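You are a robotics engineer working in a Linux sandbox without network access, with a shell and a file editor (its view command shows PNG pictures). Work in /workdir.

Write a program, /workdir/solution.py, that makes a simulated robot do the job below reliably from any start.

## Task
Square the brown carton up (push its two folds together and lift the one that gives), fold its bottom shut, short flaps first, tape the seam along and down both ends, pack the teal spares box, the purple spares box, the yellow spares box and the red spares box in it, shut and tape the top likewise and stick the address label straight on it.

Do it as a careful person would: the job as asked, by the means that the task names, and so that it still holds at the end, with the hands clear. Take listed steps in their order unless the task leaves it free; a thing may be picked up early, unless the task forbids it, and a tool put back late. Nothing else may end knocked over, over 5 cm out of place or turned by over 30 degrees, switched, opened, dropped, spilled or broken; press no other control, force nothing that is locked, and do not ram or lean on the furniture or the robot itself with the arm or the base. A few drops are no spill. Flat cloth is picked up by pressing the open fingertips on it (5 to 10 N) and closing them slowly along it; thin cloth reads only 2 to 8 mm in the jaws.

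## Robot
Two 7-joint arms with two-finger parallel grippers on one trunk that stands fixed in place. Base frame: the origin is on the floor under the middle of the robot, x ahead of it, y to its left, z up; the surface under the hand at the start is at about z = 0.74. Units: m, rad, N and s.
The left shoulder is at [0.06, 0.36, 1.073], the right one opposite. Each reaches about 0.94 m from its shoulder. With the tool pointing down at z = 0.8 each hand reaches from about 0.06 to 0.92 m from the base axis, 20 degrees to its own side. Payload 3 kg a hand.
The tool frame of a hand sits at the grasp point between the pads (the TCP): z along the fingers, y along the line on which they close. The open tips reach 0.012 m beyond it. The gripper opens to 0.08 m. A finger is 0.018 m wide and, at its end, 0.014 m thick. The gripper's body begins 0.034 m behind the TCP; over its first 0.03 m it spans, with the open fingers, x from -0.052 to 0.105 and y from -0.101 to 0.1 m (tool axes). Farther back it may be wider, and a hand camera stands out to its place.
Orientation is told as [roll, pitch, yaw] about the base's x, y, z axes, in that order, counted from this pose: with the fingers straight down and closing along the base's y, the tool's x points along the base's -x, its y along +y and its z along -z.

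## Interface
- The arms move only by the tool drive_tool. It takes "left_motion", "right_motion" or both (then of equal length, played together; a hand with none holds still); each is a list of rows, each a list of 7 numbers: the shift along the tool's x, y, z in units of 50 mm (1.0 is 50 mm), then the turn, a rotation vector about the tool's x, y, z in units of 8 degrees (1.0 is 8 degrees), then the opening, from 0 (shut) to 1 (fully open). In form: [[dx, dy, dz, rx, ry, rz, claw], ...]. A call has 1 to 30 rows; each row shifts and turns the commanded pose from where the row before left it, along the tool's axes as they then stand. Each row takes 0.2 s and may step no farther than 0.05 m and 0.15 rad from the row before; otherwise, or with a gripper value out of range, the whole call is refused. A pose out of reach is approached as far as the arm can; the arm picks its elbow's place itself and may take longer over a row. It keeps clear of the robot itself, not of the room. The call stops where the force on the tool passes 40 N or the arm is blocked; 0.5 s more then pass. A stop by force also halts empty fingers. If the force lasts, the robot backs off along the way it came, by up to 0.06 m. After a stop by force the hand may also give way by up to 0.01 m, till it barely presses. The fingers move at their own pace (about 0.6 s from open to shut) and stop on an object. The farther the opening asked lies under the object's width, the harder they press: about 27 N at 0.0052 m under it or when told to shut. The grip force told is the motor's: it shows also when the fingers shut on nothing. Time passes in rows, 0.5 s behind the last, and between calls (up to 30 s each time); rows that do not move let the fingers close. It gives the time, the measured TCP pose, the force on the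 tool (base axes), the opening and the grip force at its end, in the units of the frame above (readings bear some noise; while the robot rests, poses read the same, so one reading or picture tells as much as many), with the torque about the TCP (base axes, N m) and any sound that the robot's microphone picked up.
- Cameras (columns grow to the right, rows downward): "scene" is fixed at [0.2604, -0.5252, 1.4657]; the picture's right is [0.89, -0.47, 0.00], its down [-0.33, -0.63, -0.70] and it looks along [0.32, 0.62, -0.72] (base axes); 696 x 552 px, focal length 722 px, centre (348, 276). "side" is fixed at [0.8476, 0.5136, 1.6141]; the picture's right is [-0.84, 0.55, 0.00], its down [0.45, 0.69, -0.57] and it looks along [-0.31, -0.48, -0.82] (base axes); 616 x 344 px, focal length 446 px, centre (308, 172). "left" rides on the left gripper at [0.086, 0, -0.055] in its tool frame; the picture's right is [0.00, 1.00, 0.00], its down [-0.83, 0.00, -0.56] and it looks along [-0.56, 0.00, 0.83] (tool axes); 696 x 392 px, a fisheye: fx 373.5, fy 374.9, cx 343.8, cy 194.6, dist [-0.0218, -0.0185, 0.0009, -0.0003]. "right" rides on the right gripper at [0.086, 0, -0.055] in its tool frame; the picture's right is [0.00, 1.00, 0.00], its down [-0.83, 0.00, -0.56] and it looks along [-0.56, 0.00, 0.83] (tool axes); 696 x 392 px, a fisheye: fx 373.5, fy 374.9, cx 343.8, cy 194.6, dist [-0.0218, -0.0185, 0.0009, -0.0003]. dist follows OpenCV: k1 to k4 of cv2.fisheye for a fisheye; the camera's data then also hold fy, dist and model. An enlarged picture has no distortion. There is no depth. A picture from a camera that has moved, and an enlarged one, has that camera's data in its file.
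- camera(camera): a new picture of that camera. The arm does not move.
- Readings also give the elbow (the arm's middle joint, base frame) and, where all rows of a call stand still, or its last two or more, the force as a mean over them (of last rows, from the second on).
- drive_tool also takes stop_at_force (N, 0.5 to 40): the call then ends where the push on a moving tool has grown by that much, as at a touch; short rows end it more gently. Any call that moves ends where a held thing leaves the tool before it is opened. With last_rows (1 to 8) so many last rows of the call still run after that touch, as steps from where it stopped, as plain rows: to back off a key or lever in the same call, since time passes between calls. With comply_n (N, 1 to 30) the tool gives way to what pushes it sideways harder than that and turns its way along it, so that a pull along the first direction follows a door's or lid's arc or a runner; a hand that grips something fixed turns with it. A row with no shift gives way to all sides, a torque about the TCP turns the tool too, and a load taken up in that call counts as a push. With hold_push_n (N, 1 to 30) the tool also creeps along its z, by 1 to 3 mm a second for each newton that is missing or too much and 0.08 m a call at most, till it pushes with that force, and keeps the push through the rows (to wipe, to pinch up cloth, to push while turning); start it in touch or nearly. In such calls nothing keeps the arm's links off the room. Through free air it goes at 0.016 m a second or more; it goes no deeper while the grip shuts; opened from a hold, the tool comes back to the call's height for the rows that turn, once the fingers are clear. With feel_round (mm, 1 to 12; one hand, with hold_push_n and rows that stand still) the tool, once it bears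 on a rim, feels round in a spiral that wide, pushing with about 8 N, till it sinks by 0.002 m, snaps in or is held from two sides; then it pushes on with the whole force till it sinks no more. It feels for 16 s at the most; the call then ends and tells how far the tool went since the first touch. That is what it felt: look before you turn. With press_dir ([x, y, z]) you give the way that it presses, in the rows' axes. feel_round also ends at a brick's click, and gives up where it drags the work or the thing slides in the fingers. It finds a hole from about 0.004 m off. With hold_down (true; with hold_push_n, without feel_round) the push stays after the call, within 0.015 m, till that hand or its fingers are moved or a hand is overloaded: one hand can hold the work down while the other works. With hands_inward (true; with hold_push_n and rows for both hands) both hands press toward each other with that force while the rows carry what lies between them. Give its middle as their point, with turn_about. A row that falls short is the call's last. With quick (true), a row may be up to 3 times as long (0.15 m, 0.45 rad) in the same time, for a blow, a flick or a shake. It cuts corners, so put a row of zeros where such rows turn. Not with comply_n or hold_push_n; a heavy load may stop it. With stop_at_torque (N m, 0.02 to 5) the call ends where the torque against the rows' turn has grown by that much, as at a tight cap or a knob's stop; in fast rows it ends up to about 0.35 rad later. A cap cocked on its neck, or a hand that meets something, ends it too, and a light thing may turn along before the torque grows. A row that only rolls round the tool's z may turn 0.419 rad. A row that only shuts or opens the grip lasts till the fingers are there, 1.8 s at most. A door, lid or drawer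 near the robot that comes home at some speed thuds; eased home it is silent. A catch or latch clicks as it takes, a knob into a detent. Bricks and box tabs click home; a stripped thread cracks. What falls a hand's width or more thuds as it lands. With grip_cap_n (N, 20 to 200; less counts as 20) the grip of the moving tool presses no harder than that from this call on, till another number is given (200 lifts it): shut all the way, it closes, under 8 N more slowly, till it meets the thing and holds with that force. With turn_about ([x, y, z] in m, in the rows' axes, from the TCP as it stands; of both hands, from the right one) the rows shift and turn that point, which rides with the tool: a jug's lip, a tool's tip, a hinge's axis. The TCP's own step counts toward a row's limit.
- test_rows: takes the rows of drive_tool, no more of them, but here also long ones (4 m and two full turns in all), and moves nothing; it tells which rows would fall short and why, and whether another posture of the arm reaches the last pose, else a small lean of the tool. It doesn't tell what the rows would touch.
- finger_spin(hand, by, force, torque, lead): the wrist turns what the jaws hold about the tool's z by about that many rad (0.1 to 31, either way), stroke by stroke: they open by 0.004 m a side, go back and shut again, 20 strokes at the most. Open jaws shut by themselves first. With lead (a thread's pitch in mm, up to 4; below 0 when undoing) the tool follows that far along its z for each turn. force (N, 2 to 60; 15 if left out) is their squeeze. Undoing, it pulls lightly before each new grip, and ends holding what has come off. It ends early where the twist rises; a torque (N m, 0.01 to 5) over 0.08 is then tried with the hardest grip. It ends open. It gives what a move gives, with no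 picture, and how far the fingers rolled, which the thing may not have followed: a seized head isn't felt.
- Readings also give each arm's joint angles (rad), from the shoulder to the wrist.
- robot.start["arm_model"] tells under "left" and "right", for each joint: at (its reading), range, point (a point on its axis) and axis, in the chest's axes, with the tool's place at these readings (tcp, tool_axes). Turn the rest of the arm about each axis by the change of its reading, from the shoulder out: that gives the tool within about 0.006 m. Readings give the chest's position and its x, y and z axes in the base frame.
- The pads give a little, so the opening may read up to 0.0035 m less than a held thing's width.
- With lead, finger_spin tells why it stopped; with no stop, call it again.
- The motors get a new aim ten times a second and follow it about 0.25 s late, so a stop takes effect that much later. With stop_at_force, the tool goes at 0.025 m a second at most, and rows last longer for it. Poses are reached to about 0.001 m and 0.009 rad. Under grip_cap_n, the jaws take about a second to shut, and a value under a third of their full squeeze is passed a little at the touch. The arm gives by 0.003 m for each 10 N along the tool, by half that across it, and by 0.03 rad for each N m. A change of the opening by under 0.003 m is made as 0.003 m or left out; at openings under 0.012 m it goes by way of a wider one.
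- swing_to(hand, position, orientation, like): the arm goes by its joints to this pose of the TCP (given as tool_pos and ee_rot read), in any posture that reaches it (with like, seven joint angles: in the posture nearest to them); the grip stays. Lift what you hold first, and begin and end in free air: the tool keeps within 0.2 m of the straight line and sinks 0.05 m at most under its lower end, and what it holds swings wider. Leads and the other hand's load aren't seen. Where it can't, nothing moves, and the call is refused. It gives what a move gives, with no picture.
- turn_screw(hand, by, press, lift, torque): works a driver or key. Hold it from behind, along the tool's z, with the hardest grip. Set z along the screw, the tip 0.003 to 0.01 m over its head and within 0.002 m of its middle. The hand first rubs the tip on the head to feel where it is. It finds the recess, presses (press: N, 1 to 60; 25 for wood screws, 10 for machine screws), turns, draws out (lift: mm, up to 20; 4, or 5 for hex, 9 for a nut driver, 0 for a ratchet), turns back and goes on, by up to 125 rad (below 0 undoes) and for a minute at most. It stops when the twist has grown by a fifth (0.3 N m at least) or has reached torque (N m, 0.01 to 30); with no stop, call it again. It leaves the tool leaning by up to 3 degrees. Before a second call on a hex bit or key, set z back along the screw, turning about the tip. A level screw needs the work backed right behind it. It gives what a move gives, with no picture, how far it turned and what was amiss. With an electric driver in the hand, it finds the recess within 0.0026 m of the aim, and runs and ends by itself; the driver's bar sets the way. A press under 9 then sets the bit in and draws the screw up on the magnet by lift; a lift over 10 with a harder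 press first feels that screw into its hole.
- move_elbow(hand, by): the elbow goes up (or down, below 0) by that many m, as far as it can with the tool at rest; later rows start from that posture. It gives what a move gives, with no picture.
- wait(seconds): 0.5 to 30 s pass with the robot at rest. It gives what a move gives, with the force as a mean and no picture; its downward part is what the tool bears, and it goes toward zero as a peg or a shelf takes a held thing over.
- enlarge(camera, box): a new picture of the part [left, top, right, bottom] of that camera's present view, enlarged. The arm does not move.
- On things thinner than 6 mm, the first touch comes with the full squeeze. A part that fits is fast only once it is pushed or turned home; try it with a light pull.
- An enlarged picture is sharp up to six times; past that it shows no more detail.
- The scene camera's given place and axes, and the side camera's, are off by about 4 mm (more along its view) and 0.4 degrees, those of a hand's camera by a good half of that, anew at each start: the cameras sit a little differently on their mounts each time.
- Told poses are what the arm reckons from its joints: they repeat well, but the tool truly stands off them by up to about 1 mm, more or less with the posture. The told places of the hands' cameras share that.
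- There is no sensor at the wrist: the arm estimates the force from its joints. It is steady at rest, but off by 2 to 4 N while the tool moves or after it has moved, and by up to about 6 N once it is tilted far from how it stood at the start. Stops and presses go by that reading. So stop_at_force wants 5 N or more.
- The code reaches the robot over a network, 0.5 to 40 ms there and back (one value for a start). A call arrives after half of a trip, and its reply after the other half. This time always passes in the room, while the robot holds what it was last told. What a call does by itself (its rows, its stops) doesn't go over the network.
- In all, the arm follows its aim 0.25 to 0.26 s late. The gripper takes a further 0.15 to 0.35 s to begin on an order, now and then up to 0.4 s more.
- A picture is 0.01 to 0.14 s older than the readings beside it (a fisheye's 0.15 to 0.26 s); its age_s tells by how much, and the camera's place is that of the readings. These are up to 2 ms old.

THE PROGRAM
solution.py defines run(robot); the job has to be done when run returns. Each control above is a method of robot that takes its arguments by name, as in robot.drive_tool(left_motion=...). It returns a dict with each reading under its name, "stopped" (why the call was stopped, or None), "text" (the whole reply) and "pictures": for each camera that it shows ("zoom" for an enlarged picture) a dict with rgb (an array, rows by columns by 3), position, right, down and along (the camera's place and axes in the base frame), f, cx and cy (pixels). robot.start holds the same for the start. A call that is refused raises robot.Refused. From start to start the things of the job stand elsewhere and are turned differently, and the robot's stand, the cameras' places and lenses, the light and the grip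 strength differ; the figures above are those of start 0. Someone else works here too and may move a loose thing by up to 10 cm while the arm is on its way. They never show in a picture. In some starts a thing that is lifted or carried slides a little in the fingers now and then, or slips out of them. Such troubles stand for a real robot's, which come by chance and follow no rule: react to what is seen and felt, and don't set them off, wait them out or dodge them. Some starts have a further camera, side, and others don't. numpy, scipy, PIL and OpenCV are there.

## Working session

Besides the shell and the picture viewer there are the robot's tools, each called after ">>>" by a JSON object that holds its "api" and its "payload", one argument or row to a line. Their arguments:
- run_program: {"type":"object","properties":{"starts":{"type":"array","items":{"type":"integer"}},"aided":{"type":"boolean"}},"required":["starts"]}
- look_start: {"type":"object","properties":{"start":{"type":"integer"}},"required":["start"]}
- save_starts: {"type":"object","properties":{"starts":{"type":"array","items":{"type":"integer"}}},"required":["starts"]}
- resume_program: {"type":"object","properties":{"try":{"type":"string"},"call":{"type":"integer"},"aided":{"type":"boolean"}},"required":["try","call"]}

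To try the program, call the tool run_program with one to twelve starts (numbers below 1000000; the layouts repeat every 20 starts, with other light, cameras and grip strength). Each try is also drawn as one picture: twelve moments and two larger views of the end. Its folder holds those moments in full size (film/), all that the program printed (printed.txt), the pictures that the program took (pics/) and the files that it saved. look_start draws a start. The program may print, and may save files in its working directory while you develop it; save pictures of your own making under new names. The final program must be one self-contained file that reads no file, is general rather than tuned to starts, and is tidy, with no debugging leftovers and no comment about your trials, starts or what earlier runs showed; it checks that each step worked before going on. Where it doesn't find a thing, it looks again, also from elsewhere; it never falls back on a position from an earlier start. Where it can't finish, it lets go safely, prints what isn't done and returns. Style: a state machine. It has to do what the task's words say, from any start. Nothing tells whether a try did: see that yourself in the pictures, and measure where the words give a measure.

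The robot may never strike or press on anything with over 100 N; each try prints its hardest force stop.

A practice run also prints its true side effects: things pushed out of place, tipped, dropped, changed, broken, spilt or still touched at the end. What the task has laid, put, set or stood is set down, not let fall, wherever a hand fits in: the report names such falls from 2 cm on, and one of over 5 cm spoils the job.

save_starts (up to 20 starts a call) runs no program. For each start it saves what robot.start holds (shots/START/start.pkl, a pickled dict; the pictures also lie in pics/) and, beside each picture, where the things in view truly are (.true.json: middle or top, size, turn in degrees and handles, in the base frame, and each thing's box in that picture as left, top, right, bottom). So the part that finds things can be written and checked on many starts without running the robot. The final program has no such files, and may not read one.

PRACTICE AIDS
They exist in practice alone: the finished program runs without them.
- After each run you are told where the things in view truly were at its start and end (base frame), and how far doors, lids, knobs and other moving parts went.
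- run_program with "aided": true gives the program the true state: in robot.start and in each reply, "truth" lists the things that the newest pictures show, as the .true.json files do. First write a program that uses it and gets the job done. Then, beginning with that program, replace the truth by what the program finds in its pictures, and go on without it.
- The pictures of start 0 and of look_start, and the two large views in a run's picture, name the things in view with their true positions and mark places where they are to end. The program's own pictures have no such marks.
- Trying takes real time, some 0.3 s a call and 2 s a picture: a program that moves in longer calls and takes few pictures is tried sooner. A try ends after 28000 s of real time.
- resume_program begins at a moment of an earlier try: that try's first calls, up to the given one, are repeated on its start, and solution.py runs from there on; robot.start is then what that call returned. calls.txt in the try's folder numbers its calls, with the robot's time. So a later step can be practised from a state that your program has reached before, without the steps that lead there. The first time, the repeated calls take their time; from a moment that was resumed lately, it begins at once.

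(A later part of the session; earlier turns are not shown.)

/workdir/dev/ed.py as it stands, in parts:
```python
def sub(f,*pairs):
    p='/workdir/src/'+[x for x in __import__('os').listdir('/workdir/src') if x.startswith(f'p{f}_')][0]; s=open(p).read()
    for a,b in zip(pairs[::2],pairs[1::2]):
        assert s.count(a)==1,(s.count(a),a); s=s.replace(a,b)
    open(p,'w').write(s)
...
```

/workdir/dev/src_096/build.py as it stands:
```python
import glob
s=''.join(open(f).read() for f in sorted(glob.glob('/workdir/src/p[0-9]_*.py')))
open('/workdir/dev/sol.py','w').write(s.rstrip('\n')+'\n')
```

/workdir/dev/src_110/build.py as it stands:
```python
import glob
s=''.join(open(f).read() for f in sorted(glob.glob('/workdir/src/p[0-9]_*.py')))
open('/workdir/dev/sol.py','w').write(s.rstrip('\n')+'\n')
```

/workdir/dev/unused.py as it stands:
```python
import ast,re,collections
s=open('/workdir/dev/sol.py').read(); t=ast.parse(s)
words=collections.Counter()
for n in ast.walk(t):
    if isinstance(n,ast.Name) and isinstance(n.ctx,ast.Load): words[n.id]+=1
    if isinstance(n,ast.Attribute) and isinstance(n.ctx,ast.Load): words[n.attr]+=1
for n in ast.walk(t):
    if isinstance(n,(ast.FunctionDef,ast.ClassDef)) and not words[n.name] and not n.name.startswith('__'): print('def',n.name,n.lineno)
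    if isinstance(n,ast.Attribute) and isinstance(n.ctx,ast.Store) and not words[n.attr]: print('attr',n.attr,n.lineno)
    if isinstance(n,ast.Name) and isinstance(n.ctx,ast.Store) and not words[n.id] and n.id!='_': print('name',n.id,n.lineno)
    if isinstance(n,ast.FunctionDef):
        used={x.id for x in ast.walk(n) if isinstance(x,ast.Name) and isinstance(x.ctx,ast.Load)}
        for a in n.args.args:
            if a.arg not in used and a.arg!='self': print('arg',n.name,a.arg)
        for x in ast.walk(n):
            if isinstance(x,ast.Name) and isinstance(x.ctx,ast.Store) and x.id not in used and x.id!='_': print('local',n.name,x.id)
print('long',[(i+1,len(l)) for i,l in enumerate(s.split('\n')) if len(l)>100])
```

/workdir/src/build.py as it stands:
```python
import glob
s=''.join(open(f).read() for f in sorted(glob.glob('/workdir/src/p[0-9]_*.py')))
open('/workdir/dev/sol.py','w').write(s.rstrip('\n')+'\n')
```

```bash
cd /workdir; cat src/p5_job.py | sed -n 1,420p
```

```text
# ------------------------------------------------------------------- the job

FLAP_ANGLES = {6: (-14, 5, 25, 50, 88), 7: (-14, 5, 25, 50, 88),        # where flaps are looked for,
               4: (0, 88), 5: (0, 88)}                                  # by the carton's values
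USUAL_PLACE = Frame(0.535, -0.09, 27)   # where both arms reach all round the carton
TAPE_LEG = 0.042                        # how far the tape goes down each end
PILE_LIMIT = 0.096                      # higher boxes would keep the flaps from shutting
LABEL_OFFSET = 0.039                    # the label's middle lies this far beside the seam
STEPS = ['square the carton up', 'fold its bottom shut', 'tape its bottom', 'pack the boxes',
         'fold its top shut', 'tape its top', 'stick the label on']
MOST_VISITS = {'clear': 18, 'pack': 7, 'tape': 8, 'right_gun': 12}      # 5 for the other states


class Job:
    """The state machine: each state is a method that returns the next one."""

    def __init__(self, robot):
        self.robot = robot
        self.arms = Arms(robot)
        self.eyes = {hand: Eye() for hand in HANDS}
        self.carton, self.label = FlatCarton(), Label()
        self.leaflet, self.wall, self.gun = Leaflet(), Wall(), Gun()
        self.boxes = [Box(colour, size) for colour, size in BOX_SIZES.items()]
        self.place = USUAL_PLACE
        self.gun_place = None           # where the gun is put down
        self.parked = 0.0               # how far that is to the right of where it belongs
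        self.piles = {-1: 0.0, 1: 0.0}  # the heights of the boxes in each half of the carton
        self.held = None
        self.taped = False              # tape has been laid, but not yet looked at
        self.done = 0                   # how many of the STEPS
        self.visits = Counter()
        self.state = self.survey

    def run(self):
        while self.state:
            if self.gun.dropped and self.may_enter(self.right_gun):
                state = self.right_gun
            elif self.may_enter(self.state):
                state = self.state
            else:
                break
            try:
                self.state = state()
                self.arms.rest(*HANDS)
            except (Trouble, self.robot.Refused) as trouble:
                print(f'{state.__name__}: {trouble}')
                if not self.let_go():
                    break
        undone = STEPS[self.done:]
        if self.gun.dropped or self.parked:
            undone.append('put the tape gun back')
        if undone:
            print('Not done:', ', '.join(undone))

    def may_enter(self, state):
        """Count a visit; False if the state has been tried too often without progress."""
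        visit = state.__name__, self.done // 3, len(self.boxes)
        self.visits[visit] += 1
        return self.visits[visit] <= MOST_VISITS.get(state.__name__, 5)

    def let_go(self):
        """Put down what is held and take both hands away; False if that fails."""
        arms = self.arms
        for attempt in range(4):
            try:
                arms.wait(1.5)
                arms.settle(*HANDS)
                if self.held and arms.width(self.held.hand) < 0.005:
                    self.held.thing.dropped, self.held, arms.way_back = True, None, {}
                for hand in HANDS:
                    if arms.width(hand) > arms.grip[hand] * OPENING + 0.005 and not self.held:
                        arms.go(hand, Goal(grip=min(arms.width(hand) / OPENING + 0.2, 1.0)), hold=3)
                if attempt % 2 == 0:
                    if arms.way_back:
                        arms.move(**arms.way_back, step=0.01, hold=3)
                    arms.move(**{hand: backed(Goal(*arms.aim[hand]), 0.025) for hand in HANDS
                                 if not (self.held and self.held.hand == hand)}, step=0.01)
                if self.held:
                    thing = self.held.thing
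                    self.put_down(self.gun_place if thing is self.gun else thing)
                arms.rest(*HANDS)
                return True
            except (Trouble, self.robot.Refused) as trouble:
                print(f'letting go: {trouble}')
        return False

    # ---- looking

    def shoot(self, *hands):
        return [View(self.robot.camera(camera=hand)['pictures'][hand], self.eyes[hand],
                     self.arms.pose(hand), self.arms.width(hand)) for hand in hands]

    def look(self, **goals):
        self.arms.travel(**{hand: unstretched(hand, goal) for hand, goal in goals.items()}, hold=1)
        return self.shoot(*goals)

    def overview(self, yaw=0):
        views = []
        for ahead, tilt in ((-0.06, 2), (0.13, 20)):
            views += self.look(**{
                hand: viewpoint(Frame(0.55, s * 0.26, yaw)(ahead), 0.53 / cos(tilt), yaw, tilt)
                for hand, s in SIDE.items()})
        return views

    def find(self, thing, views):
        """Fit a thing where it was, else search near there, then everywhere; True if found."""
        if isinstance(thing, Box) and thing.dropped:
            found = [box for box in thing.stances() if self.find(box, views)]
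            if found:
                vars(thing).update(vars(max(found, key=lambda box: box.support)))
            return bool(found)
        before = thing.values.copy()
        for radius in (0, 0.13, 3):
            allowed = around(before, radius)
            if isinstance(thing, Box):
                gun = self.gun.frame
                allowed &= ~around(gun(*ROLL), 0.07) & ~around(gun(-0.09), 0.08)
            if allowed.any():
                thing.search(views, allowed)
            fit([thing], views)
            if thing.support > (FOUND if radius and not thing.dropped else SURE):
                return True
        thing.values[:] = thing.prior[:] = before
        return False

    def still_there(self, thing, views):
        """Refine a thing's place from close by; True if it has not been moved."""
        before = thing.values.copy()
        fit([thing], views, reaches=(12, 6, 6))
        shift = thing.values - before
        return thing.support > FOUND and np.hypot(*shift[:2]) < 0.008 and abs(shift[2]) < 6

    def locate(self, *things):
        """Find things on the table, looking from other sides for those that are missed."""
        for yaw in (0, 70, -70):
            views = self.overview(yaw)
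            things = [thing for thing in things if not self.find(thing, views)]
            if not things:
                return
        for thing in things:
            thing.dropped = isinstance(thing, (Box, Gun))
        raise Trouble('not found: ' + ', '.join(type(thing).__name__ for thing in things))

    def look_at_carton(self, *guesses):
        """See which of the guesses the carton is, where it is, and how its flaps stand."""
        views, frame = [], self.carton.frame
        for swing in (35, -25):
            views += self.look(**{
                hand: viewpoint(frame(z=guesses[0].middle), 0.45, frame.yaw - s * 90 - swing, 32)
                for hand, s in SIDE.items()})
            found = [guess for guess in guesses if self.find(guess, views)]
            if found:
                self.carton = carton = max(found, key=lambda guess: guess.support)
                if isinstance(carton, Carton) and not carton.lying:
                    for k, angles in FLAP_ANGLES.items():
                        try_values(carton, views, k, angles, margin=200)
                    fit([carton], views)
                return carton
        raise Trouble('the carton is not as it should be')

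    def look_at_flaps(self, *angles):
        """Look at the standing carton, expecting its flaps at one of these (short, long) angles."""
        frame, shut = self.carton.frame, self.carton.shut
        return self.look_at_carton(*(Carton(frame, False, shut, *flaps) for flaps in angles))

    def carton_stays(self, *hands):
        """True if these hands' cameras show the carton as it was last seen."""
        seen = copy.deepcopy(self.carton)
        seen.prior[:] = seen.values
        seen.spread[3], seen.spread[4:] = 0.5, 3.0
        return self.still_there(seen, self.shoot(*hands))

    def come_to_carton(self, left, right):
        """Travel to goals near the carton, and see that it is still there."""
        self.arms.travel(left, right, hold=1)
        if not self.carton_stays(*HANDS):
            raise Trouble('the carton has moved')

    # ---- picking and placing

    def reach_down(self, hand, grasp):
        arms = self.arms
        arms.settle(hand)
        arms.go(hand, backed(grasp, 0.07))
        if arms.go(hand, grasp, step=0.01, hold=1, touch=12):
            raise Trouble('the fingers met something on the way down')

    def pick_up(self, hand, thing, grasp, width):
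        """Shut the fingers on a thing of that width and lift it."""
        arms = self.arms
        arms.go(hand, grasp._replace(grip=0.0), hold=4)
        if not width - 0.005 < arms.width(hand) < width + 0.003:
            arms.go(hand, [grasp, grasp], hold=3)
            raise Trouble(f'the {hand} hand did not get hold of the thing')
        self.held = Held(thing, hand, grasp)
        self.check_hold()
        arms.go(hand, lifting(thing, grasp), step=0.015, turn=5.0)

    def check_hold(self, *views):
        """See that the held thing is still there, and how it has slid in the fingers."""
        hand = self.held.hand
        if self.arms.width(hand) < 0.005:
            raise Trouble(f'the {hand} hand has lost what it held')
        self.held.follow([*views, *self.shoot(hand)], self.arms.pose(hand), self.arms.width(hand))

    def check_gun_hold(self, *views):
        self.check_hold(*views)
        held = self.held
        if held.support < 0.4 or abs(held.values[0]) > 0.006 or abs(held.values[3]) > 8:
            raise Trouble('the tape gun has slid in the fingers')

    def put_down(self, place):
        """Set the held thing down so that it lies like place, a thing of its kind."""
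        arms, held = self.arms, self.held
        grasp = carried(held.grasp, held.thing, place)
        way = lifting(place, grasp)[::-1]
        here = arms.aim[held.hand][0]
        if held.thing is self.gun:
            if self.carton.frame.to_local(here)[1] > -0.12:
                arms.go('right', [Goal(at_height(here, GUN_HEIGHT)),
                                  way[0]._replace(p=at_height(way[0].p, GUN_HEIGHT))])
            self.check_hold()
            arms.go('right', held.corrected(way[0]), hold=1)
        else:
            arms.travel(left=way[0]._replace(p=way[0].p + 0.03 * UP), hold=1)
        self.check_hold()
        held.values[4] = 0.0            # what has sprung in the jaws springs back on the table
        arms.go(held.hand, [held.corrected(goal) for goal in way[:-1]], step=0.015, turn=5.0)
        arms.go(held.hand, held.corrected(grasp), step=0.005, hold=2, touch=12)
        arms.go(held.hand, Goal(grip=grasp.grip), hold=3)
        self.held = None
        held.thing.values[:] = held.thing.prior[:] = place.values
        arms.go(held.hand, backed(Goal(*arms.aim[held.hand]), 0.08), step=0.02)
        if held.thing is self.gun:
            self.gun.dropped = not self.still_there(self.gun, self.view_gun())

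    def view_gun(self):
        return self.look(right=viewpoint(self.gun.frame(-0.02), 0.3, self.gun.frame.yaw + 90, 8))

    def take_box(self, box, packing, obstacles):
        """Take a box with the left hand, after a last look at it."""
        grasp = best_grasp(box, packing, obstacles)
        if grasp is None:
            raise Trouble(f'no room for the hand at the {box.colour} box')
        before = copy.deepcopy(box)
        box.failed_grasps.append(grasp)
        if not self.still_there(box, self.look(left=backed(grasp, 0.13)._replace(grip=1.0))):
            raise Trouble(f'the {box.colour} box has moved')
        grasp = carried(grasp, before, box)
        self.reach_down('left', grasp)
        self.pick_up('left', box, grasp, box.size[abs(box.frame.R.T @ grasp.R[:, 1]).argmax()])
        box.failed_grasps = []

    def take_gun(self):
        """Take the gun with a finger against its roll, which keeps it from prying the jaws open."""
        arms, gun = self.arms, self.gun
        if gun.dropped:
            raise Trouble('the tape gun does not lie ready')
        views = self.view_gun()
        if not self.still_there(gun, views):
            self.locate(gun)
            raise Trouble('the tape gun has moved')
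        if not self.still_there(gun, views + self.look(right=on_handle(gun, -0.012, 0.2, 1.0))):
            raise Trouble('the tape gun has moved')
        if astray(gun.frame, self.gun_place.frame):
            self.gun_place = Gun(*gun.values)
        self.reach_down('right', on_handle(gun, -0.012))
        arms.go('right', Goal(grip=0.34), hold=3)
        arms.go('right', on_handle(gun, 0.005, grip=0.34), step=0.004, hold=1)
        gun.values[:2] = gun.frame(0.005)[:2]
        self.pick_up('right', gun, on_handle(gun), 0.023)

    def shift_gun(self, distance):
        """Set the gun down that much further to the right."""
        self.take_gun()
        self.gun_place.values[1] -= distance
        self.parked += distance
        self.put_down(self.gun_place)

    # ---- making room

    def fixed(self):
        return [self.label, self.leaflet, self.wall]

    def others(self, box):
        return [*self.fixed(), self.gun, *(other for other in self.boxes if other is not box)]

    def stages(self, place):
        """The carton at a working place: on its open top, on its side and upright."""
        return (Carton(place, lying=False, shut=False),
                Carton(Frame(*place.origin[:2], 8), lying=True, shut=True),
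                Carton(place, lying=False, shut=True, long=-15))

    def work_sweep(self, place):
        """Points of the room that the work at a place needs once the carton stands."""
        inverted, lying, upright = self.stages(place)
        taping = gun_at(upright.top, HALF_LENGTH + 0.03, -TAPE_LEG, -8)
        return np.concatenate([LAY_DOWN.sweep(inverted, lying), SET_UPRIGHT.sweep(lying, upright),
                               gun_points(taping), hand_points([beside_seam(upright.top, 0)])])

    def choose_place(self):
        """The working place nearest to the usual one that keeps clear of the fixed things."""
        def merit(shift):
            place = Frame(*(USUAL_PLACE.origin[:2] + shift), USUAL_PLACE.yaw)
            room = min(clearance(self.work_sweep(place), self.fixed()),
                       clearance(hand_points(label_pinch(self.label)), self.stages(place)[2:]))
            return min(room, 0.015) - 0.05 * np.hypot(*shift), *place.origin[:2]
        _, x, y = max(map(merit, product((0, -0.025, -0.05), np.arange(-0.08, 0.03, 0.02))))
        return Frame(x, y, USUAL_PLACE.yaw)

    def opening_sweep(self, flat):
        """Points of the room that squaring the carton and standing it up need."""
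        standing = STAND_UP.sweep(Carton(flat, lying=True, shut=False), self.stages(self.place)[0])
        return np.concatenate([squaring_sweep(flat), standing,
                               body_points(FlatCarton(*flat.origin[:2], flat.yaw))])

    def make_room(self, points):
        """Move the gun or one box out of the way; False if that would not help."""
        if clearance(points, [self.gun]) < ROOM / 2:
            for distance in np.arange(0.02, 0.15, 0.01):
                if clearance(points, [Gun(*(self.gun.values - vec(0, distance, 0)))]) > 2 * ROOM:
                    break
            self.shift_gun(distance)
            return True
        room = Room(points, self.carton, self.stages(self.place)[2], [*self.fixed(), self.gun])
        move = room.next_move(self.boxes)
        if move and move.drag:
            self.drag(left=move.drag)
        elif move:
            box = move.box
            self.take_box(box, False, [self.carton, *self.others(box)])
            lying, self.held.grasp = laid_flat(box, self.held.grasp)
            box.size, box.values[2] = lying.size, lying.frame.yaw
            self.put_down(move.moved)
        return move is not None

    def drag(self, **ways):
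        """Press the fingertips on a thing and draw it along; each hand has a list of goals."""
        def short_of(k, distance):
            return {hand: backed(way[k], distance) for hand, way in ways.items()}
        self.arms.travel(**short_of(0, 0.05))
        self.arms.move(**short_of(0, 0.008), step=0.01, hold=1)
        self.arms.move(**ways, step=0.004, turn=1.0, hold=1)
        self.arms.move(**short_of(-1, 0.05), step=0.02)

    # ---- states

    def survey(self):
        """Find all things, and learn from several views how the cameras sit."""
        things = [self.carton, self.label, self.leaflet, self.gun, *self.boxes]
        views = self.overview()
        self.wall.measure(views[::2])
        for thing in things:
            self.find(thing, views)
        for yaw in (-75, 85):
            views += self.look(left=viewpoint(vec(0.58, 0.22, TABLE), 0.38, yaw, 10),
                               right=viewpoint(vec(0.58, -0.3, TABLE), 0.38, yaw, 10))
        missed = [thing for thing in things if not self.find(thing, views)]
        seen = [thing for thing in things if thing not in missed + [self.leaflet]]
        fit(seen, views, self.eyes.values(), (10, 6, 4, 3))
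        fit([self.leaflet], views)
        if missed:
            self.locate(*missed)
        self.gun_place = Gun(*self.gun.values)
        self.place = self.choose_place()
        self.arms.resting['right'][1] = self.place.origin[1] - 0.22
        return self.clear

    def find_fallen_gun(self):
        """Search the table for the gun in each of the ways that it may lie."""
        views = self.overview()[1::2]
        views += self.look(right=viewpoint(GUN_STATION(y=0.05), 0.45, -70, 10))
        self.find(self.carton, views)
        guesses = [FallenGun(*stance) for stance in FallenGun.stances]
        for guess in guesses:
            guess.search(views, around(GUN_STATION(), 0.45))
        for yaw in (70, 0):
            fit(guesses, views, reaches=(12, 6))
            gun = max(guesses, key=lambda guess: guess.likeness(views))
            views += self.look(right=viewpoint(gun.point(HANDLE), 0.35, yaw, 12))
        fit(guesses, views, reaches=(12, 6, 3))
        gun = max(guesses, key=lambda guess: guess.likeness(views))
        if gun.likeness(views) < 0.25:
            raise Trouble('the tape gun is not to be seen')
        return gun

    def right_gun(self):
        """Put the fallen gun back as it lay."""
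        arms, place, tried = self.arms, self.gun_place, self.gun.failed_grasps
        gun = self.find_fallen_gun()
        if gun.side[2] > cos(8) and not astray(gun.frame, place.frame, 0.025, 8):
            self.gun = Gun(*gun.values[:3])
            return self.state

        def merit(goals):
            near = [backed(goals[0], 0.1), backed(goals[0], 0.05), *goals[:2]]
            room = clearance(arm_points(near, 'right'), [self.carton, *self.fixed()])
            return (min(room, 0.015) - 0.004 * np.hypot(*goals[0].R[:2, 2])
                    - 0.015 * (not goals[0].grip)
                    - max(strain('right', goal) for goal in near + goals)
                    - 0.02 * sum(apart(goals[0], goal) < 0.015 for goal in tried))
        way, choices = ((toppling, [(0, 0), (30, 180)]) if gun.on_edge else
                        (righting, [(0, 0), (0, 180), (25, 0), (25, 180), (-25, 0)]))
        ways = [way(gun, place, *choice) for choice in choices]
        if np.linalg.norm((gun.point(ROLL) - FREE_SPOT)[:2]) > 0.09:
            ways += [freeing(gun, yaw) for yaw in (-15, 27, 70)]
        first, *rest = max(ways, key=merit)
        tried.append(first)
        arms.travel(right=backed(first, 0.1))
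        self.reach_down('right', first)
        arms.go('right', Goal(grip=0.0), hold=4)
        if arms.width('right') > 0.012 or not first.grip:
            arms.go('right', rest, step=0.01, turn=5.0, hold=2)
        arms.go('right', Goal(grip=first.grip), hold=3)
        arms.go('right', backed(Goal(*arms.aim['right']), 0.06), step=0.01)
        return self.state

    def clear(self):
        """Make room round the flat carton and at the working place, and draw it straight."""
        self.locate(self.carton, self.gun, *self.boxes)
```

```bash
cd /workdir; cat src/p5_job.py | sed -n 420,810p
```

```text
        self.locate(self.carton, self.gun, *self.boxes)
        flat = self.carton.frame
        for obstacles in (self.fixed(), self.fixed() + self.boxes):
            target = flat
            if not -8 < flat.yaw < 16 or clearance(self.opening_sweep(flat), obstacles) < ROOM / 2:
                target = next((place for place in flat_places(flat)
                               if clearance(self.opening_sweep(place), obstacles) > 2 * ROOM), flat)
            midway = between(flat, target, 0.5)
            points = np.concatenate([body_points(FlatCarton(*midway.origin[:2], midway.yaw)),
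                                     self.opening_sweep(target), self.work_sweep(self.place)])
            if self.make_room(points):
                return self.clear
            if clearance(points, self.boxes) > 0:
                break
        if target is flat:
            return self.square
        self.drag(**{hand: [on_flat(s, flat), on_flat(s, target)] for hand, s in SIDE.items()})
        return self.clear

    def square(self):
        """Push the two folds together, lift the one that gives, and bend it past square."""
        arms = self.arms
        arms.travel(*squaring_approach(self.carton.frame)[0], hold=1)
        for lower in (False, True):
            if not self.still_there(self.carton, self.shoot(*HANDS)):
                return self.clear
            if not lower:
                flat = self.carton.frame
                arms.settle(*HANDS)
                arms.both(squaring_approach(flat)[1:2], hold=1)
        if arms.both(squaring_approach(flat)[2:], step=0.01, hold=1, touch=12):
            return self.clear
        arms.both(squaring_arc(flat, [2]), step=0.003, hold=1)
        arms.both(squaring_arc(flat, np.linspace(2, 20, 13)[1:]), hold=2)
        arms.both(squaring_arc(flat, np.linspace(20, OVERBEND, 27)[1:]), hold=2)
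        arms.wait(25)
        arms.wait(25)
        arms.both(squaring_lay_down(flat), hold=2)
        arms.both(squaring_release(flat)[:1], step=0.004, hold=2)
        arms.both(squaring_release(flat)[1:], step=0.02)
        return self.stand_up

    def clasp(self, beside):
        """Press both hands on the carton's long walls; beside(gap) gives their goals."""
        arms = self.arms
        if arms.both([beside(0.025)], step=0.02, hold=1, touch=12):
            raise Trouble('the hands met something beside the carton')
        arms.both([beside(0.003)], step=0.01, hold=2)
        free = arms.force('left') - arms.force('right')
        arms.both([beside(-0.005)], step=0.002, hold=2)
        if abs((arms.force('left') - arms.force('right') - free) @ self.carton.frame.R[:, 1]) < 4:
            raise Trouble('the carton is not between the hands')

    def shift_carton(self, place):
        """Lift the standing carton a little between both hands and set it down at place."""
        arms, start = self.arms, self.carton.top
        end = Frame(*place.origin[:2], place.yaw, start.origin[2])
        arms.rest(*HANDS)
        arms.both([pair(on_side, start, 0.025, above) for above in (0.16, 0.06)])
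        self.clasp(lambda gap: pair(on_side, start, gap))
        arms.both([pair(on_side, between(start, end, u), -0.005, 0.008)
                   for u in np.linspace(0, 1, 7)], step=0.008, turn=3.0, hold=1)
        arms.both([pair(on_side, end, -0.005)], step=0.003, hold=2)
        arms.both([pair(on_side, end, 0.025), pair(on_side, end, 0.025, 0.08)], step=0.012)
        self.carton.values[:3] = *place.origin[:2], place.yaw

    def turn_over(self, turn, end):
        """Take the carton between both hands and set it down a quarter turn on."""
        arms, start = self.arms, self.carton
        arms.rest(*HANDS)
        arms.both([pair(over_side, start)])
        arms.both([turn.at(start, 0, 0.025, 0.08, max(turn.swing, -20)),
                   turn.at(start, 0, 0.025, 0.06)])
        self.clasp(lambda gap: turn.at(start, 0, gap))
        arms.both(turn.carry(start, end, -0.005), step=0.015, hold=1)
        arms.both([turn.at(end, 90, -0.005)], step=0.003, hold=2)
        arms.both([turn.at(end, 90, 0.025), turn.at(end, 90, 0.03, 0.06)], step=0.012)
        self.carton = end
        arms.both([pair(over_side, end)])

    def stand_up(self):
        """Stand the squared carton on its open top."""
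        frame = self.carton.frame
        carton = self.look_at_carton(Carton(frame, lying=True, shut=False),
                                     Carton(frame, lying=False, shut=False),
                                     FlatCarton(*frame.origin[:2], frame.yaw))
        if isinstance(carton, FlatCarton):
            return self.clear
        self.done = 1
        if not carton.lying:
            return self.spread
        self.turn_over(STAND_UP, self.stages(self.place)[0])
        return self.stand_up

    def spread(self):
        """Bend the long flaps outward, out of the way of the short ones."""
        carton = self.look_at_flaps((0, 0), (88, 20))
        arms, top = self.arms, carton.top
        first = np.clip(carton.flaps[2:].max(), 0, 35)
        self.come_to_carton(*pair(in_long_flap, top, first, 0.01, 0.05))
        angles = np.linspace(-10, -38 if carton.shut else -30, 3)
        arms.both([pair(in_long_flap, top, first, 0.012)]
                  + [pair(in_long_flap, top, angle) for angle in angles], step=0.01, hold=3)
        arms.both([pair(in_long_flap, top, -5, 0.004, above) for above in (0, 0.05)], step=0.02)
        return self.pack if carton.shut else self.fold_short

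    def fold_short(self):
        """Fold the short flaps in, well past level, so that they stay down."""
        carton = self.look_at_flaps((0, -12), (88, -12))
        if carton.flaps[2:].max() > -3:
            return self.spread
        arms, top = self.arms, carton.top
        self.come_to_carton(*pair(on_short_flap, top, 0, 0.012, 0.05))
        arms.both([pair(on_short_flap, top, 0, 0.012)], step=0.02)
        arms.both([pair(on_short_flap, top, a) for a in np.linspace(0, 159, 18)[1:]],
                  step=0.012, hold=2)
        arms.wait(25)
        arms.both([pair(on_short_flap, top, a) for a in np.linspace(159, 70, 10)[1:]], step=0.012)
        arms.both([pair(on_short_flap, top, 70, 0, 0.08)])
        return self.fold_long

    def fold_long(self):
        """Fold the long flaps down over the short ones."""
        carton = self.look_at_flaps((88, -12), (88, 50))
        if carton.flaps[2:].min() > 35:
            return self.tape
        if carton.flaps[:2].min() < 60 or carton.flaps[2:].max() > -3:
            return self.fold_short
        arms, top = self.arms, carton.top
        self.come_to_carton(*pair(on_long_flap, top, -20, 0.014, 0.05))
        arms.both([pair(on_long_flap, top, -20, 0.012)]
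                  + [pair(on_long_flap, top, a) for a in np.linspace(-20, 91, 16)],
                  step=0.012, hold=2)
        arms.wait(20)
        arms.both([pair(on_long_flap, top, 91, 0, 0.08)], step=0.01)
        return self.tape

    def tape(self):
        """Tape the seam from the far end to the near one while the left hand holds it shut."""
        if self.taped:
            return self.check_tape
        carton = self.look_at_flaps((88, 50), (88, 85))
        if carton.flaps[2:].min() < 35:
            return self.fold_long
        self.done = 5 if carton.shut else 2
        if astray(carton.frame, self.place):
            self.shift_carton(self.place)
            return self.tape
        arms, top = self.arms, carton.top.moved(z=SKIN)
        arms.rest(*HANDS)
        self.take_gun()
        arms.move(viewpoint(top(0.04, -0.18, 0.1), 0.4, top.yaw - 90, 55),
                  gun_at(top, 0.06, 0.04, 10, y=-0.18), hold=1)
        self.check_gun_hold(*self.shoot('left'))
        arms.travel(left=on_seam(top, 0.08), hold=1)
        if not self.carton_stays('left'):
            raise Trouble('the carton has moved')
        arms.go('left', on_seam(top, 0.04))
        arms.go('left', on_seam(top, -0.005), step=0.006, hold=2)
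        self.tape_far_end(top)
        arms.go('left', [Goal(top(-0.05, 0, 0.05)), Goal(top(-0.04, 0.12, 0.08)),
                         beside_seam(top, 0.03)])
        arms.go('left', beside_seam(top, -0.008), step=0.008, hold=2)
        self.tape_near_end(top)
        self.taped = True
        if carton.shut:
            self.gun_place.values[1] += self.parked
            self.parked = 0.0
        arms.move(beside_seam(top, 0.1), gun_at(top, -HALF_LENGTH - 0.047, -TAPE_LEG, 36, y=-0.135))
        self.put_down(self.gun_place)
        return self.check_tape

    def roll(self, top, *path, step=0.008):
        """Take the roller along a path of (x, z, slant); True if tape is heard to unwind."""
        if abs(self.arms.width('right') - self.held.opening) > 0.001:   # the gun has sagged
            self.check_hold()
        self.arms.heard = ''
        self.arms.go('right', [self.held.corrected(gun_at(top, *place)) for place in path],
                     step=step, turn=3.5, hold=2)
        return 'rip' in self.arms.heard

    def tape_far_end(self, top):
        """Press the tape's end onto the far wall and roll up over the edge."""
        arms, r, wall = self.arms, ROLLER_RADIUS, HALF_LENGTH + SKIN
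        arms.go('right', [gun_at(top, 0.15, 0.03, 0, y=-0.05), gun_at(top, 0.15, -0.03, 5)])
        self.check_gun_hold()
        self.roll(top, (wall + r + 0.006, -TAPE_LEG, 5))
        for x in wall + r - np.arange(0.005, 0.016, 0.002):
            if self.roll(top, (x, -TAPE_LEG, 5), step=0.004):
                break
        x -= 0.004
        self.roll(top, (x, -TAPE_LEG, 5))
        if not self.roll(top, (x, 0.004, 5)):
            raise Trouble('the tape does not stick to the far wall')
        self.roll(top, (x, r + 0.003, 5), (wall - 0.012, r + 0.003, 5), step=0.004)
        free = arms.force('right')[2]
        self.roll(top, (wall - 0.014, r - 0.005, 5), step=0.004)
        push = arms.force('right')[2] - free
        self.held.values[0] -= np.clip(push - 12, -10, 10) * 0.0004
        self.roll(top, (wall - 0.018, r - 0.005, 5), (0.07, r - 0.005, 5))

    def tape_near_end(self, top):
        """Roll along the seam and down the near wall, and cut the tape there."""
        r, wall = ROLLER_RADIUS, -HALF_LENGTH - SKIN
        self.check_hold()
        if not self.roll(top, (wall + 0.004, r - 0.005, 5)):
            raise Trouble('the tape does not stick to the seam')
        self.roll(top, *((wall + 0.004, r + 0.001, slant) for slant in np.linspace(5, 72, 11)))
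        self.check_hold()
        clear = wall - r - 0.006
        self.roll(top, (wall - 0.009, r + 0.001, 72), (clear, 0.005, 72), (clear, -0.01, 72))
        for x in wall - r + np.arange(0.005, 0.018, 0.003):
            self.roll(top, (x, -0.01, 72), step=0.004)
            if self.roll(top, (x, -TAPE_LEG, 72)):
                break
            self.roll(top, (x - 0.004, -0.01, 72))
        self.roll(top, *((x - 0.009, -TAPE_LEG, slant) for slant in np.linspace(72, 36, 7)))
        for x in x + np.arange(-0.006, 0.009, 0.002):
            if 'snap' in self.arms.heard:
                break
            self.roll(top, (x, -TAPE_LEG, 36), step=0.004)
        if 'snap' not in self.arms.heard:
            raise Trouble('the tape was not cut')
        self.roll(top, (wall - 0.045, -TAPE_LEG, 36))

    def check_tape(self):
        """See that the flaps stay shut and the tape runs along the seam and down both ends."""
        carton = self.look_at_flaps((88, 85), (88, 50))
        top, views = carton.top.moved(z=SKIN), self.shoot(*HANDS)
        views += self.look(**{
            hand: viewpoint(top(s * 0.1, 0, -0.02), 0.3, top.yaw - s * 90 - 60, 35)
            for hand, s in SIDE.items()})
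        self.taped = False
        if carton.flaps[2:].min() < 70 or not tape_shows(views, top):
            print('check_tape: the tape is not as it should be')
            return self.tape
        self.done = 6 if carton.shut else 3
        return self.stick_label if carton.shut else self.lay_down

    def lay_down(self):
        """Turn the carton onto its side."""
        frame = self.carton.frame
        if self.look_at_carton(Carton(frame, lying=False, shut=False, short=88, long=85),
                               Carton(frame, lying=True, shut=True)).lying:
            return self.set_upright
        lying = self.stages(self.place)[1]
        if astray(self.carton.frame, lying.frame):
            self.shift_carton(lying.frame)
        else:
            self.turn_over(LAY_DOWN, lying)
        return self.lay_down

    def set_upright(self):
        """Turn the carton onto its taped bottom."""
        frame = self.carton.frame
        if not self.look_at_carton(Carton(frame, lying=True, shut=True),
                                   Carton(frame, lying=False, shut=True)).lying:
            return self.spread
        self.turn_over(SET_UPRIGHT, Carton(self.place, lying=False, shut=True))
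        return self.set_upright

    def pack(self):
        """See which boxes are in the carton, and fetch the next one."""
        carton = self.look_at_flaps((0, -14))
        self.arms.rest('left')
        view, = self.look(right=viewpoint(carton.frame(z=0.05), 0.36, carton.frame.yaw + 90, 3))
        self.boxes = [box for box in self.boxes if area_inside(view, carton, box) < 0.0005]
        if not self.boxes:
            self.done = 4
            return self.fold_short
        if carton.flaps[2:].max() > -6:
            return self.spread
        self.locate(*self.boxes)
        self.arms.rest('right')
        box = self.boxes[0]
        obstacles = [carton, *self.others(box)]
        ready = not box.on_end and best_grasp(box, True, obstacles)
        if ready or not self.make_room(body_points(carton)):
            self.take_box(box, True, obstacles)
            self.set_in(box)
        return self.pack

    def set_in(self, box):
        """Set the held box on the lower of the two piles in the carton, or else on the other."""
        arms, frame = self.arms, self.carton.frame
        for side in sorted(self.piles, key=self.piles.get):
            R = frame.R @ rz(side * 90) @ ry(PACKING_TILT) @ DOWN
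            above, near, lowest = (Goal(frame(0, side * 0.021, z), R, 0.0)
                                   for z in (0.26, 0.16, 0.057))
            arms.travel(left=above, hold=1)
            self.check_hold()
            if abs(self.held.values[3]) > 9:
                raise Trouble(f'the {box.colour} box has slid in the fingers')
            if not self.carton_stays('right'):
                raise Trouble('the carton has moved')
            arms.settle('left')
            arms.go('left', near, step=0.02)
            touched = arms.go('left', lowest, step=0.005, hold=2, touch=9)
            reached = arms.pose('left')[0][2] - TABLE + grip_depth(box, True)
            self.piles[side] = reached if touched else self.piles[side] + box.size[2]
            if reached < PILE_LIMIT:
                arms.go('left', Goal(grip=(box.size[1] + 0.012) / OPENING), hold=3)
                self.held = None
                arms.go('left', Goal(above.p), step=0.02)
                return
            arms.go('left', above, step=0.02)
        raise Trouble(f'the {box.colour} box does not go in')

    def stick_label(self):
        """Peel the label off its feeder, lay it beside the seam and press it on."""
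        self.peel_label()
        if not self.carton_stays('right'):
            top = self.carton.top
            self.find(self.carton, self.look(right=viewpoint(top(), 0.4, top.yaw + 90, 32)))
        spot = self.carton.top.moved(y=LABEL_OFFSET, z=SKIN)
        self.lay_label(spot)
        self.press_label(spot)
        return self.finish

    def peel_label(self):
        """Pinch the label's free end with the left hand, and draw it up over the feeder."""
        arms, label = self.arms, self.label
        view = viewpoint(label.frame(z=FEEDER_HEIGHT), 0.24, label.frame.yaw, 15)
        if not self.find(label, self.look(left=view)):
            self.locate(label)
            raise Trouble('the label has moved')
        first, before, under, pinch = label_pinch(label)
        upright = pinching(label.frame.yaw, 90)
        arms.travel(left=Goal(first.p + 0.08 * UP, upright, first.grip))
        arms.go('left', first, hold=1)
        arms.settle('left')
        arms.go('left', [before, under], step=0.01, hold=2)
        arms.go('left', pinch, step=0.004, hold=2)
        arms.go('left', Goal(grip=0.0), hold=4)
        way = (0.005, 0, 0.02), (0.022, 0, 0.05), (0.04, 0, 0.08), (0.04, 0, 0.13)
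        arms.go('left', [Goal(pinch.p + label.frame.R @ shift) for shift in way],
                step=0.008, hold=2)
        face = lattice((-0.01, 0.02, 0.05), (-0.033, 0, 0.033), [FEEDER_HEIGHT])
        if np.nanmean(share(self.shoot('left'), 'white', label.frame.to_base(face))) > 0.4:
            raise Trouble('the label is still on its feeder')

    def lay_label(self, spot):
        """Set the label's far end down, hold it with the right hand, and draw the left one out."""
        arms = self.arms
        arms.go('left', [Goal(arms.aim['left'][0] + vec(-0.03, 0, 0.06),
                              pinching(self.label.frame.yaw, 90)),
                         Goal(spot(-0.01, 0, 0.16), pinching(spot.yaw, 90)),
                         Goal(spot(-0.005, 0, 0.12), pinching(spot.yaw, 45))], hold=2)
        arms.go('left', [Goal(spot(x, 0, z), pinching(spot.yaw, steep)) for x, z, steep in
                         ((-0.005, 0.085, 45), (-0.015, 0.07, 45), (-0.026, 0.052, 46),
                          (-0.034, 0.038, 48))], step=0.005, hold=2)
        R = spot.R @ rx(10) @ ry(22) @ rz(170) @ DOWN
        touching = spot(0.046, 0, 0.009 * sin(22) + 0.014 * sin(10)) - TIP * R[:, 2]
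        away = Goal(spot(0.13, -0.12, 0.13), rz(160) @ DOWN, 0.0)
        arms.travel(right=away)
        arms.go('right', [Goal(spot(0.1, 0, 0.06), R), Goal(touching + 0.02 * UP)], hold=1)
        arms.go('right', Goal(touching - 0.004 * UP), step=0.004, hold=2)
        arms.go('left', Goal(spot(-0.03, 0, 0.04), grip=0.15), hold=3)
        arms.go('left', Goal(spot(-0.065, 0, 0.045)), step=0.003, hold=2)
        arms.go('left', Goal(spot(-0.104, 0.02, 0.1)))
        arms.go('right', [Goal(spot(0.06, 0, 0.05)), away])
        arms.rest('right')

    def press_label(self, spot):
        """Press the label on in three places with the left hand's fingertips."""
        arms = self.arms
        arms.travel(left=Goal(spot(0.04, 0, 0.04), spot.R @ DOWN, 0.0))
        for x in (0.04, 0.0, -0.04):
            arms.go('left', [Goal(spot(x, 0, 0.03)), Goal(spot(x, 0, TIP - 0.004))],
                    step=0.006, hold=2)
            arms.go('left', Goal(spot(x, 0, 0.04)), step=0.01)

    def finish(self):
        """See that the label sticks straight."""
        top = self.carton.top
        stuck = Label(*top(y=LABEL_OFFSET)[:2], top.yaw)
        stuck.base = top.origin[2] + SKIN - FEEDER_HEIGHT
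        fit([stuck], self.look(left=viewpoint(top(), 0.3, top.yaw, 10)), reaches=(24, 12, 6, 3))
        if stuck.support > SURE and abs(stuck.frame.yaw - top.yaw) < 5:
            self.done = 7
        return None


def run(robot):
    Job(robot).run()
```

```bash
cd /workdir/dev; python3 - <<'E'
from ed import *
sub(5,"""FLAP_ANGLES = {6: (-14, 5, 25, 50, 88), 7: (-14, 5, 25, 50, 88),        # where flaps are looked for,
               4: (0, 88), 5: (0, 88)}                                  # by the carton's values
""","""# The angles at which each flap is looked for, by its index among the carton's values.
FLAP_ANGLES = {6: (-14, 5, 25, 50, 88), 7: (-14, 5, 25, 50, 88), 4: (0, 88), 5: (0, 88)}
""")
E
cd /workdir; python3 src/build.py; cd dev; python3 unused.py; cd ..; cat src/p1_base.py
```

```text
long []
"""Square up, tape, pack and label a folding carton with two arms.

The job is a state machine (class Job). Things are found with the hand cameras,
by fitting the outlines of simple solids to the pictures, and each state checks
its result by sight, force or sound before it names the next one.
"""
import copy
from collections import Counter, namedtuple
from itertools import islice, product

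import cv2
import numpy as np
from scipy.spatial.transform import Rotation

# ------------------------------------------------------------------ geometry

HANDS = ('left', 'right')
SIDE = {'left': 1, 'right': -1}
TABLE = 0.74
UP = np.array([0.0, 0.0, 1.0])
DOWN = np.diag([-1.0, 1.0, -1.0])       # tool axes with the fingers straight down
TIP = 0.012                             # from the TCP to the fingertips
OPENING = 0.08
TRAVEL_HEIGHT = 1.07                    # of the TCP: above all that stands on the table

Goal = namedtuple('Goal', 'p R grip', defaults=(None, None, None))


def vec(*values):
    return np.array(values, float)


def sin(degrees):
    return np.sin(np.radians(degrees))


def cos(degrees):
    return np.cos(np.radians(degrees))


def rx(a):
    return np.array([[1, 0, 0], [0, cos(a), -sin(a)], [0, sin(a), cos(a)]])


def ry(a):
    return np.array([[cos(a), 0, sin(a)], [0, 1, 0], [-sin(a), 0, cos(a)]])


def rz(a):
    return np.array([[cos(a), -sin(a), 0], [sin(a), cos(a), 0], [0, 0, 1]])


def wrap(angle, period=360):
    return (angle + period / 2) % period - period / 2


def easy_yaw(hand, p):
    """The tool's yaw at p that has the wrist in the middle of its range."""
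    s = SIDE[hand]
    return 1.2 * np.degrees(np.arctan2(p[1] - s * 0.36, p[0] - 0.06)) - s * 45


def twist(hand, goal):
    """How far a tool is turned about the vertical, counted within the range of its wrist."""
    *_, z, w = Rotation.from_matrix(goal[1] @ DOWN).as_quat()
    middle = easy_yaw(hand, goal[0])
    return middle + wrap(np.degrees(2 * np.arctan2(z, w)) - middle)


def degrees(rotation):
    return np.degrees(rotation.magnitude())


def apart(a, b):
    """A distance between two poses, in which a degree counts as 2 mm."""
    return np.linalg.norm(a[0] - b[0]) + 0.002 * degrees(Rotation.from_matrix(a[1].T @ b[1]))


def overhead(hand, p):
    """The place at travelling height over p, or the nearest one that the arm reaches easily."""
    shoulder = vec(0.06, SIDE[hand] * 0.36, max(p[2], TRAVEL_HEIGHT))
    outward = vec(p[0], p[1], shoulder[2]) - shoulder
    distance = np.linalg.norm(outward)
    return shoulder + outward * np.clip(distance, 0.43, 0.67) / distance


def to_wrist(hand, goal):
    """The way from the shoulder to the wrist, and how far the arm has to span for it."""
    outward = goal.p - 0.207 * goal.R[:, 2] - vec(0.06, SIDE[hand] * 0.36, TRAVEL_HEIGHT)
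    x, y, z = outward @ goal.R
    return outward, np.hypot(np.hypot(x, y) - 0.088, z)


def unstretched(hand, goal):
    """The goal, drawn towards the shoulder if the arm would be stretched there."""
    outward, span = to_wrist(hand, goal)
    return goal._replace(p=goal.p - max(span - 0.67, 0) * outward / np.linalg.norm(outward))


def strain(hand, goal):
    """How far a goal lies outside the arm's comfortable range; a degree counts as 1 mm."""
    span, turned = to_wrist(hand, goal)[1], twist(hand, goal) - easy_yaw(hand, goal.p)
    return max(0.235 - span, span - 0.68, 0.001 * (abs(turned) - 150), 0)


def at_height(p, z):
    return vec(p[0], p[1], z)


def backed(goal, distance):
    return goal._replace(p=goal.p - distance * goal.R[:, 2])


class Frame:
    """An upright frame: frame(x, y, z) is that point in base coordinates."""

    def __init__(self, x, y, yaw, z=TABLE):
        self.origin = vec(x, y, z)
        self.yaw = yaw
        self.R = rz(yaw)

    def __call__(self, x=0.0, y=0.0, z=0.0):
        return self.origin + self.R @ vec(x, y, z)

    def moved(self, x=0.0, y=0.0, z=0.0):
        x, y, z = self(x, y, z)
        return Frame(x, y, self.yaw, z)

    def to_base(self, points):
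        return points @ self.R.T + self.origin

    def to_local(self, points):
        return (points - self.origin) @ self.R


def between(a, b, u):
    x, y, z = a.origin + u * (b.origin - a.origin)
    return Frame(x, y, a.yaw + u * (b.yaw - a.yaw), z)


def astray(frame, place, distance=0.04, angle=10):
    return (np.linalg.norm(frame.origin - place.origin) > distance
            or abs(wrap(frame.yaw - place.yaw)) > angle)


class Trouble(Exception):
    """A step did not go as planned."""


# ---------------------------------------------------------------------- arms

class Arms:
    """Turns goals in the base frame into the rows of drive_tool."""

    USUAL_JOINTS = vec(0.2, -0.2, -0.1, 2.2, 0.0, 1.1, 0.1)

    def __init__(self, robot):
        self.robot = robot
        self.reading = robot.start
        self.aim = {hand: self.pose(hand) for hand in HANDS}
        self.grip = {hand: min(1.0, self.width(hand) / OPENING) for hand in HANDS}
        self.resting = {hand: vec(0.54, s * 0.3, TRAVEL_HEIGHT + 0.02) for hand, s in SIDE.items()}
        self.heard = ''
        self.way_back = {}              # after a stop: goals a little way back on the path

    def pose(self, hand):
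        turn = Rotation.from_euler('xyz', self.reading[hand + '_ee_rot']).as_matrix()
        return np.array(self.reading[hand + '_tool_pos']), turn @ DOWN

    def force(self, hand):
        return np.array(self.reading[hand + '_force'])

    def width(self, hand):
        return self.reading[hand + '_grip_width']

    def note(self, reply):
        self.reading = reply
        self.heard += ''.join(line for line in reply['text'].split('\n')
                              if line.startswith('heard'))

    def trail(self, goals, step, turn):
        """For each hand, its goals row by row; the hands pass their k-th goals together."""
        trails = {hand: [Goal(*self.aim[hand], self.grip[hand])] for hand in goals}
        for k in range(max(map(len, goals.values()))):
            legs, count = {}, 1
            for hand, path in goals.items():
                start = trails[hand][-1]
                p, R, grip = (old if new is None else new
                              for old, new in zip(start, path[min(k, len(path) - 1)]))
                shift, spin = p - start.p, Rotation.from_matrix(start.R.T @ R)
                legs[hand] = start, shift, spin, float(grip)
                count = max(count, np.linalg.norm(shift) / step, degrees(spin) / turn)
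            for hand, (start, shift, spin, grip) in legs.items():
                trails[hand] += [Goal(start.p + u * shift, start.R @ (spin ** u).as_matrix(), grip)
                                 for u in np.linspace(0, 1, int(np.ceil(count - 1e-6)) + 1)[1:]]
        return trails

    @staticmethod
    def row(start, end):
        spin = Rotation.from_matrix(start.R.T @ end.R).as_rotvec(degrees=True)
        return [*(start.R.T @ (end.p - start.p) / 0.05).tolist(), *(spin / 8).tolist(), end.grip]

    def move(self, left=None, right=None, step=0.04, turn=7.0, hold=0, touch=None):
        """Go through the goals. With touch (N), stop there and return True."""
        goals = {hand: path if isinstance(path, list) else [path]
                 for hand, path in zip(HANDS, (left, right)) if path is not None}
        trails = {hand: trail + trail[-1:] * hold
                  for hand, trail in self.trail(goals, step, turn).items()}
        options = {} if touch is None else {'stop_at_force': touch}
        self.way_back = {}
        for first in range(0, max(map(len, trails.values())) - 1, 30):
            parts = {hand: trail[first:first + 31] for hand, trail in trails.items()}
            self.note(self.robot.drive_tool(**options, **{
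                hand + '_motion': list(map(self.row, part, part[1:]))
                for hand, part in parts.items()}))
            for hand, part in parts.items():
                self.aim[hand], self.grip[hand] = part[-1][:2], part[-1].grip
            stopped = self.reading['stopped']
            if stopped or 'out of reach' in self.reading['text']:
                self.settle(*goals)
                if touch and stopped and 'limit' not in stopped and 'blocked' not in stopped:
                    return True
                for hand, trail in trails.items():
                    gaps = [apart(goal, self.aim[hand]) for goal in trail[:first + 31]]
                    behind = [goal for goal, gap in zip(trail[:np.argmin(gaps) + 1], gaps)
                              if gap > 0.03] or trail[:1]
                    self.way_back[hand] = Goal(*behind[-1][:2])
                raise Trouble(stopped or 'a pose was out of reach')
        return False

    def go(self, hand, path, **options):
        return self.move(**{hand: path}, **options)

    def both(self, pairs, **options):
        """Move along a list of (left goal, right goal)."""
        return self.move([a for a, _ in pairs], [b for _, b in pairs], **options)

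    def settle(self, *hands):
        """Count the next moves from where the hands really are."""
        for hand in hands:
            self.aim[hand] = self.pose(hand)

    def wait(self, seconds):
        self.note(self.robot.wait(seconds=seconds))

    def travel(self, left=None, right=None, **options):
        """Go up, across and down to the goals, turning the wrist the way that it can."""
        paths = {}
        for hand, goal in zip(HANDS, (left, right)):
            if goal is not None:
                p, R = self.aim[hand]
                start, end = overhead(hand, p), overhead(hand, goal.p)
                midway = rz((twist(hand, (p, R)) + twist(hand, goal)) / 2) @ DOWN
                paths[hand] = [Goal(start), Goal((start + end) / 2, midway),
                               goal._replace(p=end), goal]
        self.move(**paths, **options)

    def rest(self, *hands):
        """Take empty hands up and to their own sides, with the arms in the usual posture."""
        for hand in hands:
            s, p, place = SIDE[hand], self.aim[hand][0], self.resting[hand]
            usual = self.USUAL_JOINTS * vec(s, 1, s, 1, s, 1, 1)
            if p[2] < TRAVEL_HEIGHT - 0.005:
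                self.go(hand, Goal(overhead(hand, p)))
            if apart(self.aim[hand], (place, DOWN)) > 0.01:
                self.note(self.robot.swing_to(hand=hand, position=place.tolist(),
                                              orientation=[0.0] * 3, like=usual.tolist()))
                self.settle(hand)
                if self.reading['stopped']:
                    raise Trouble(self.reading['stopped'])
```

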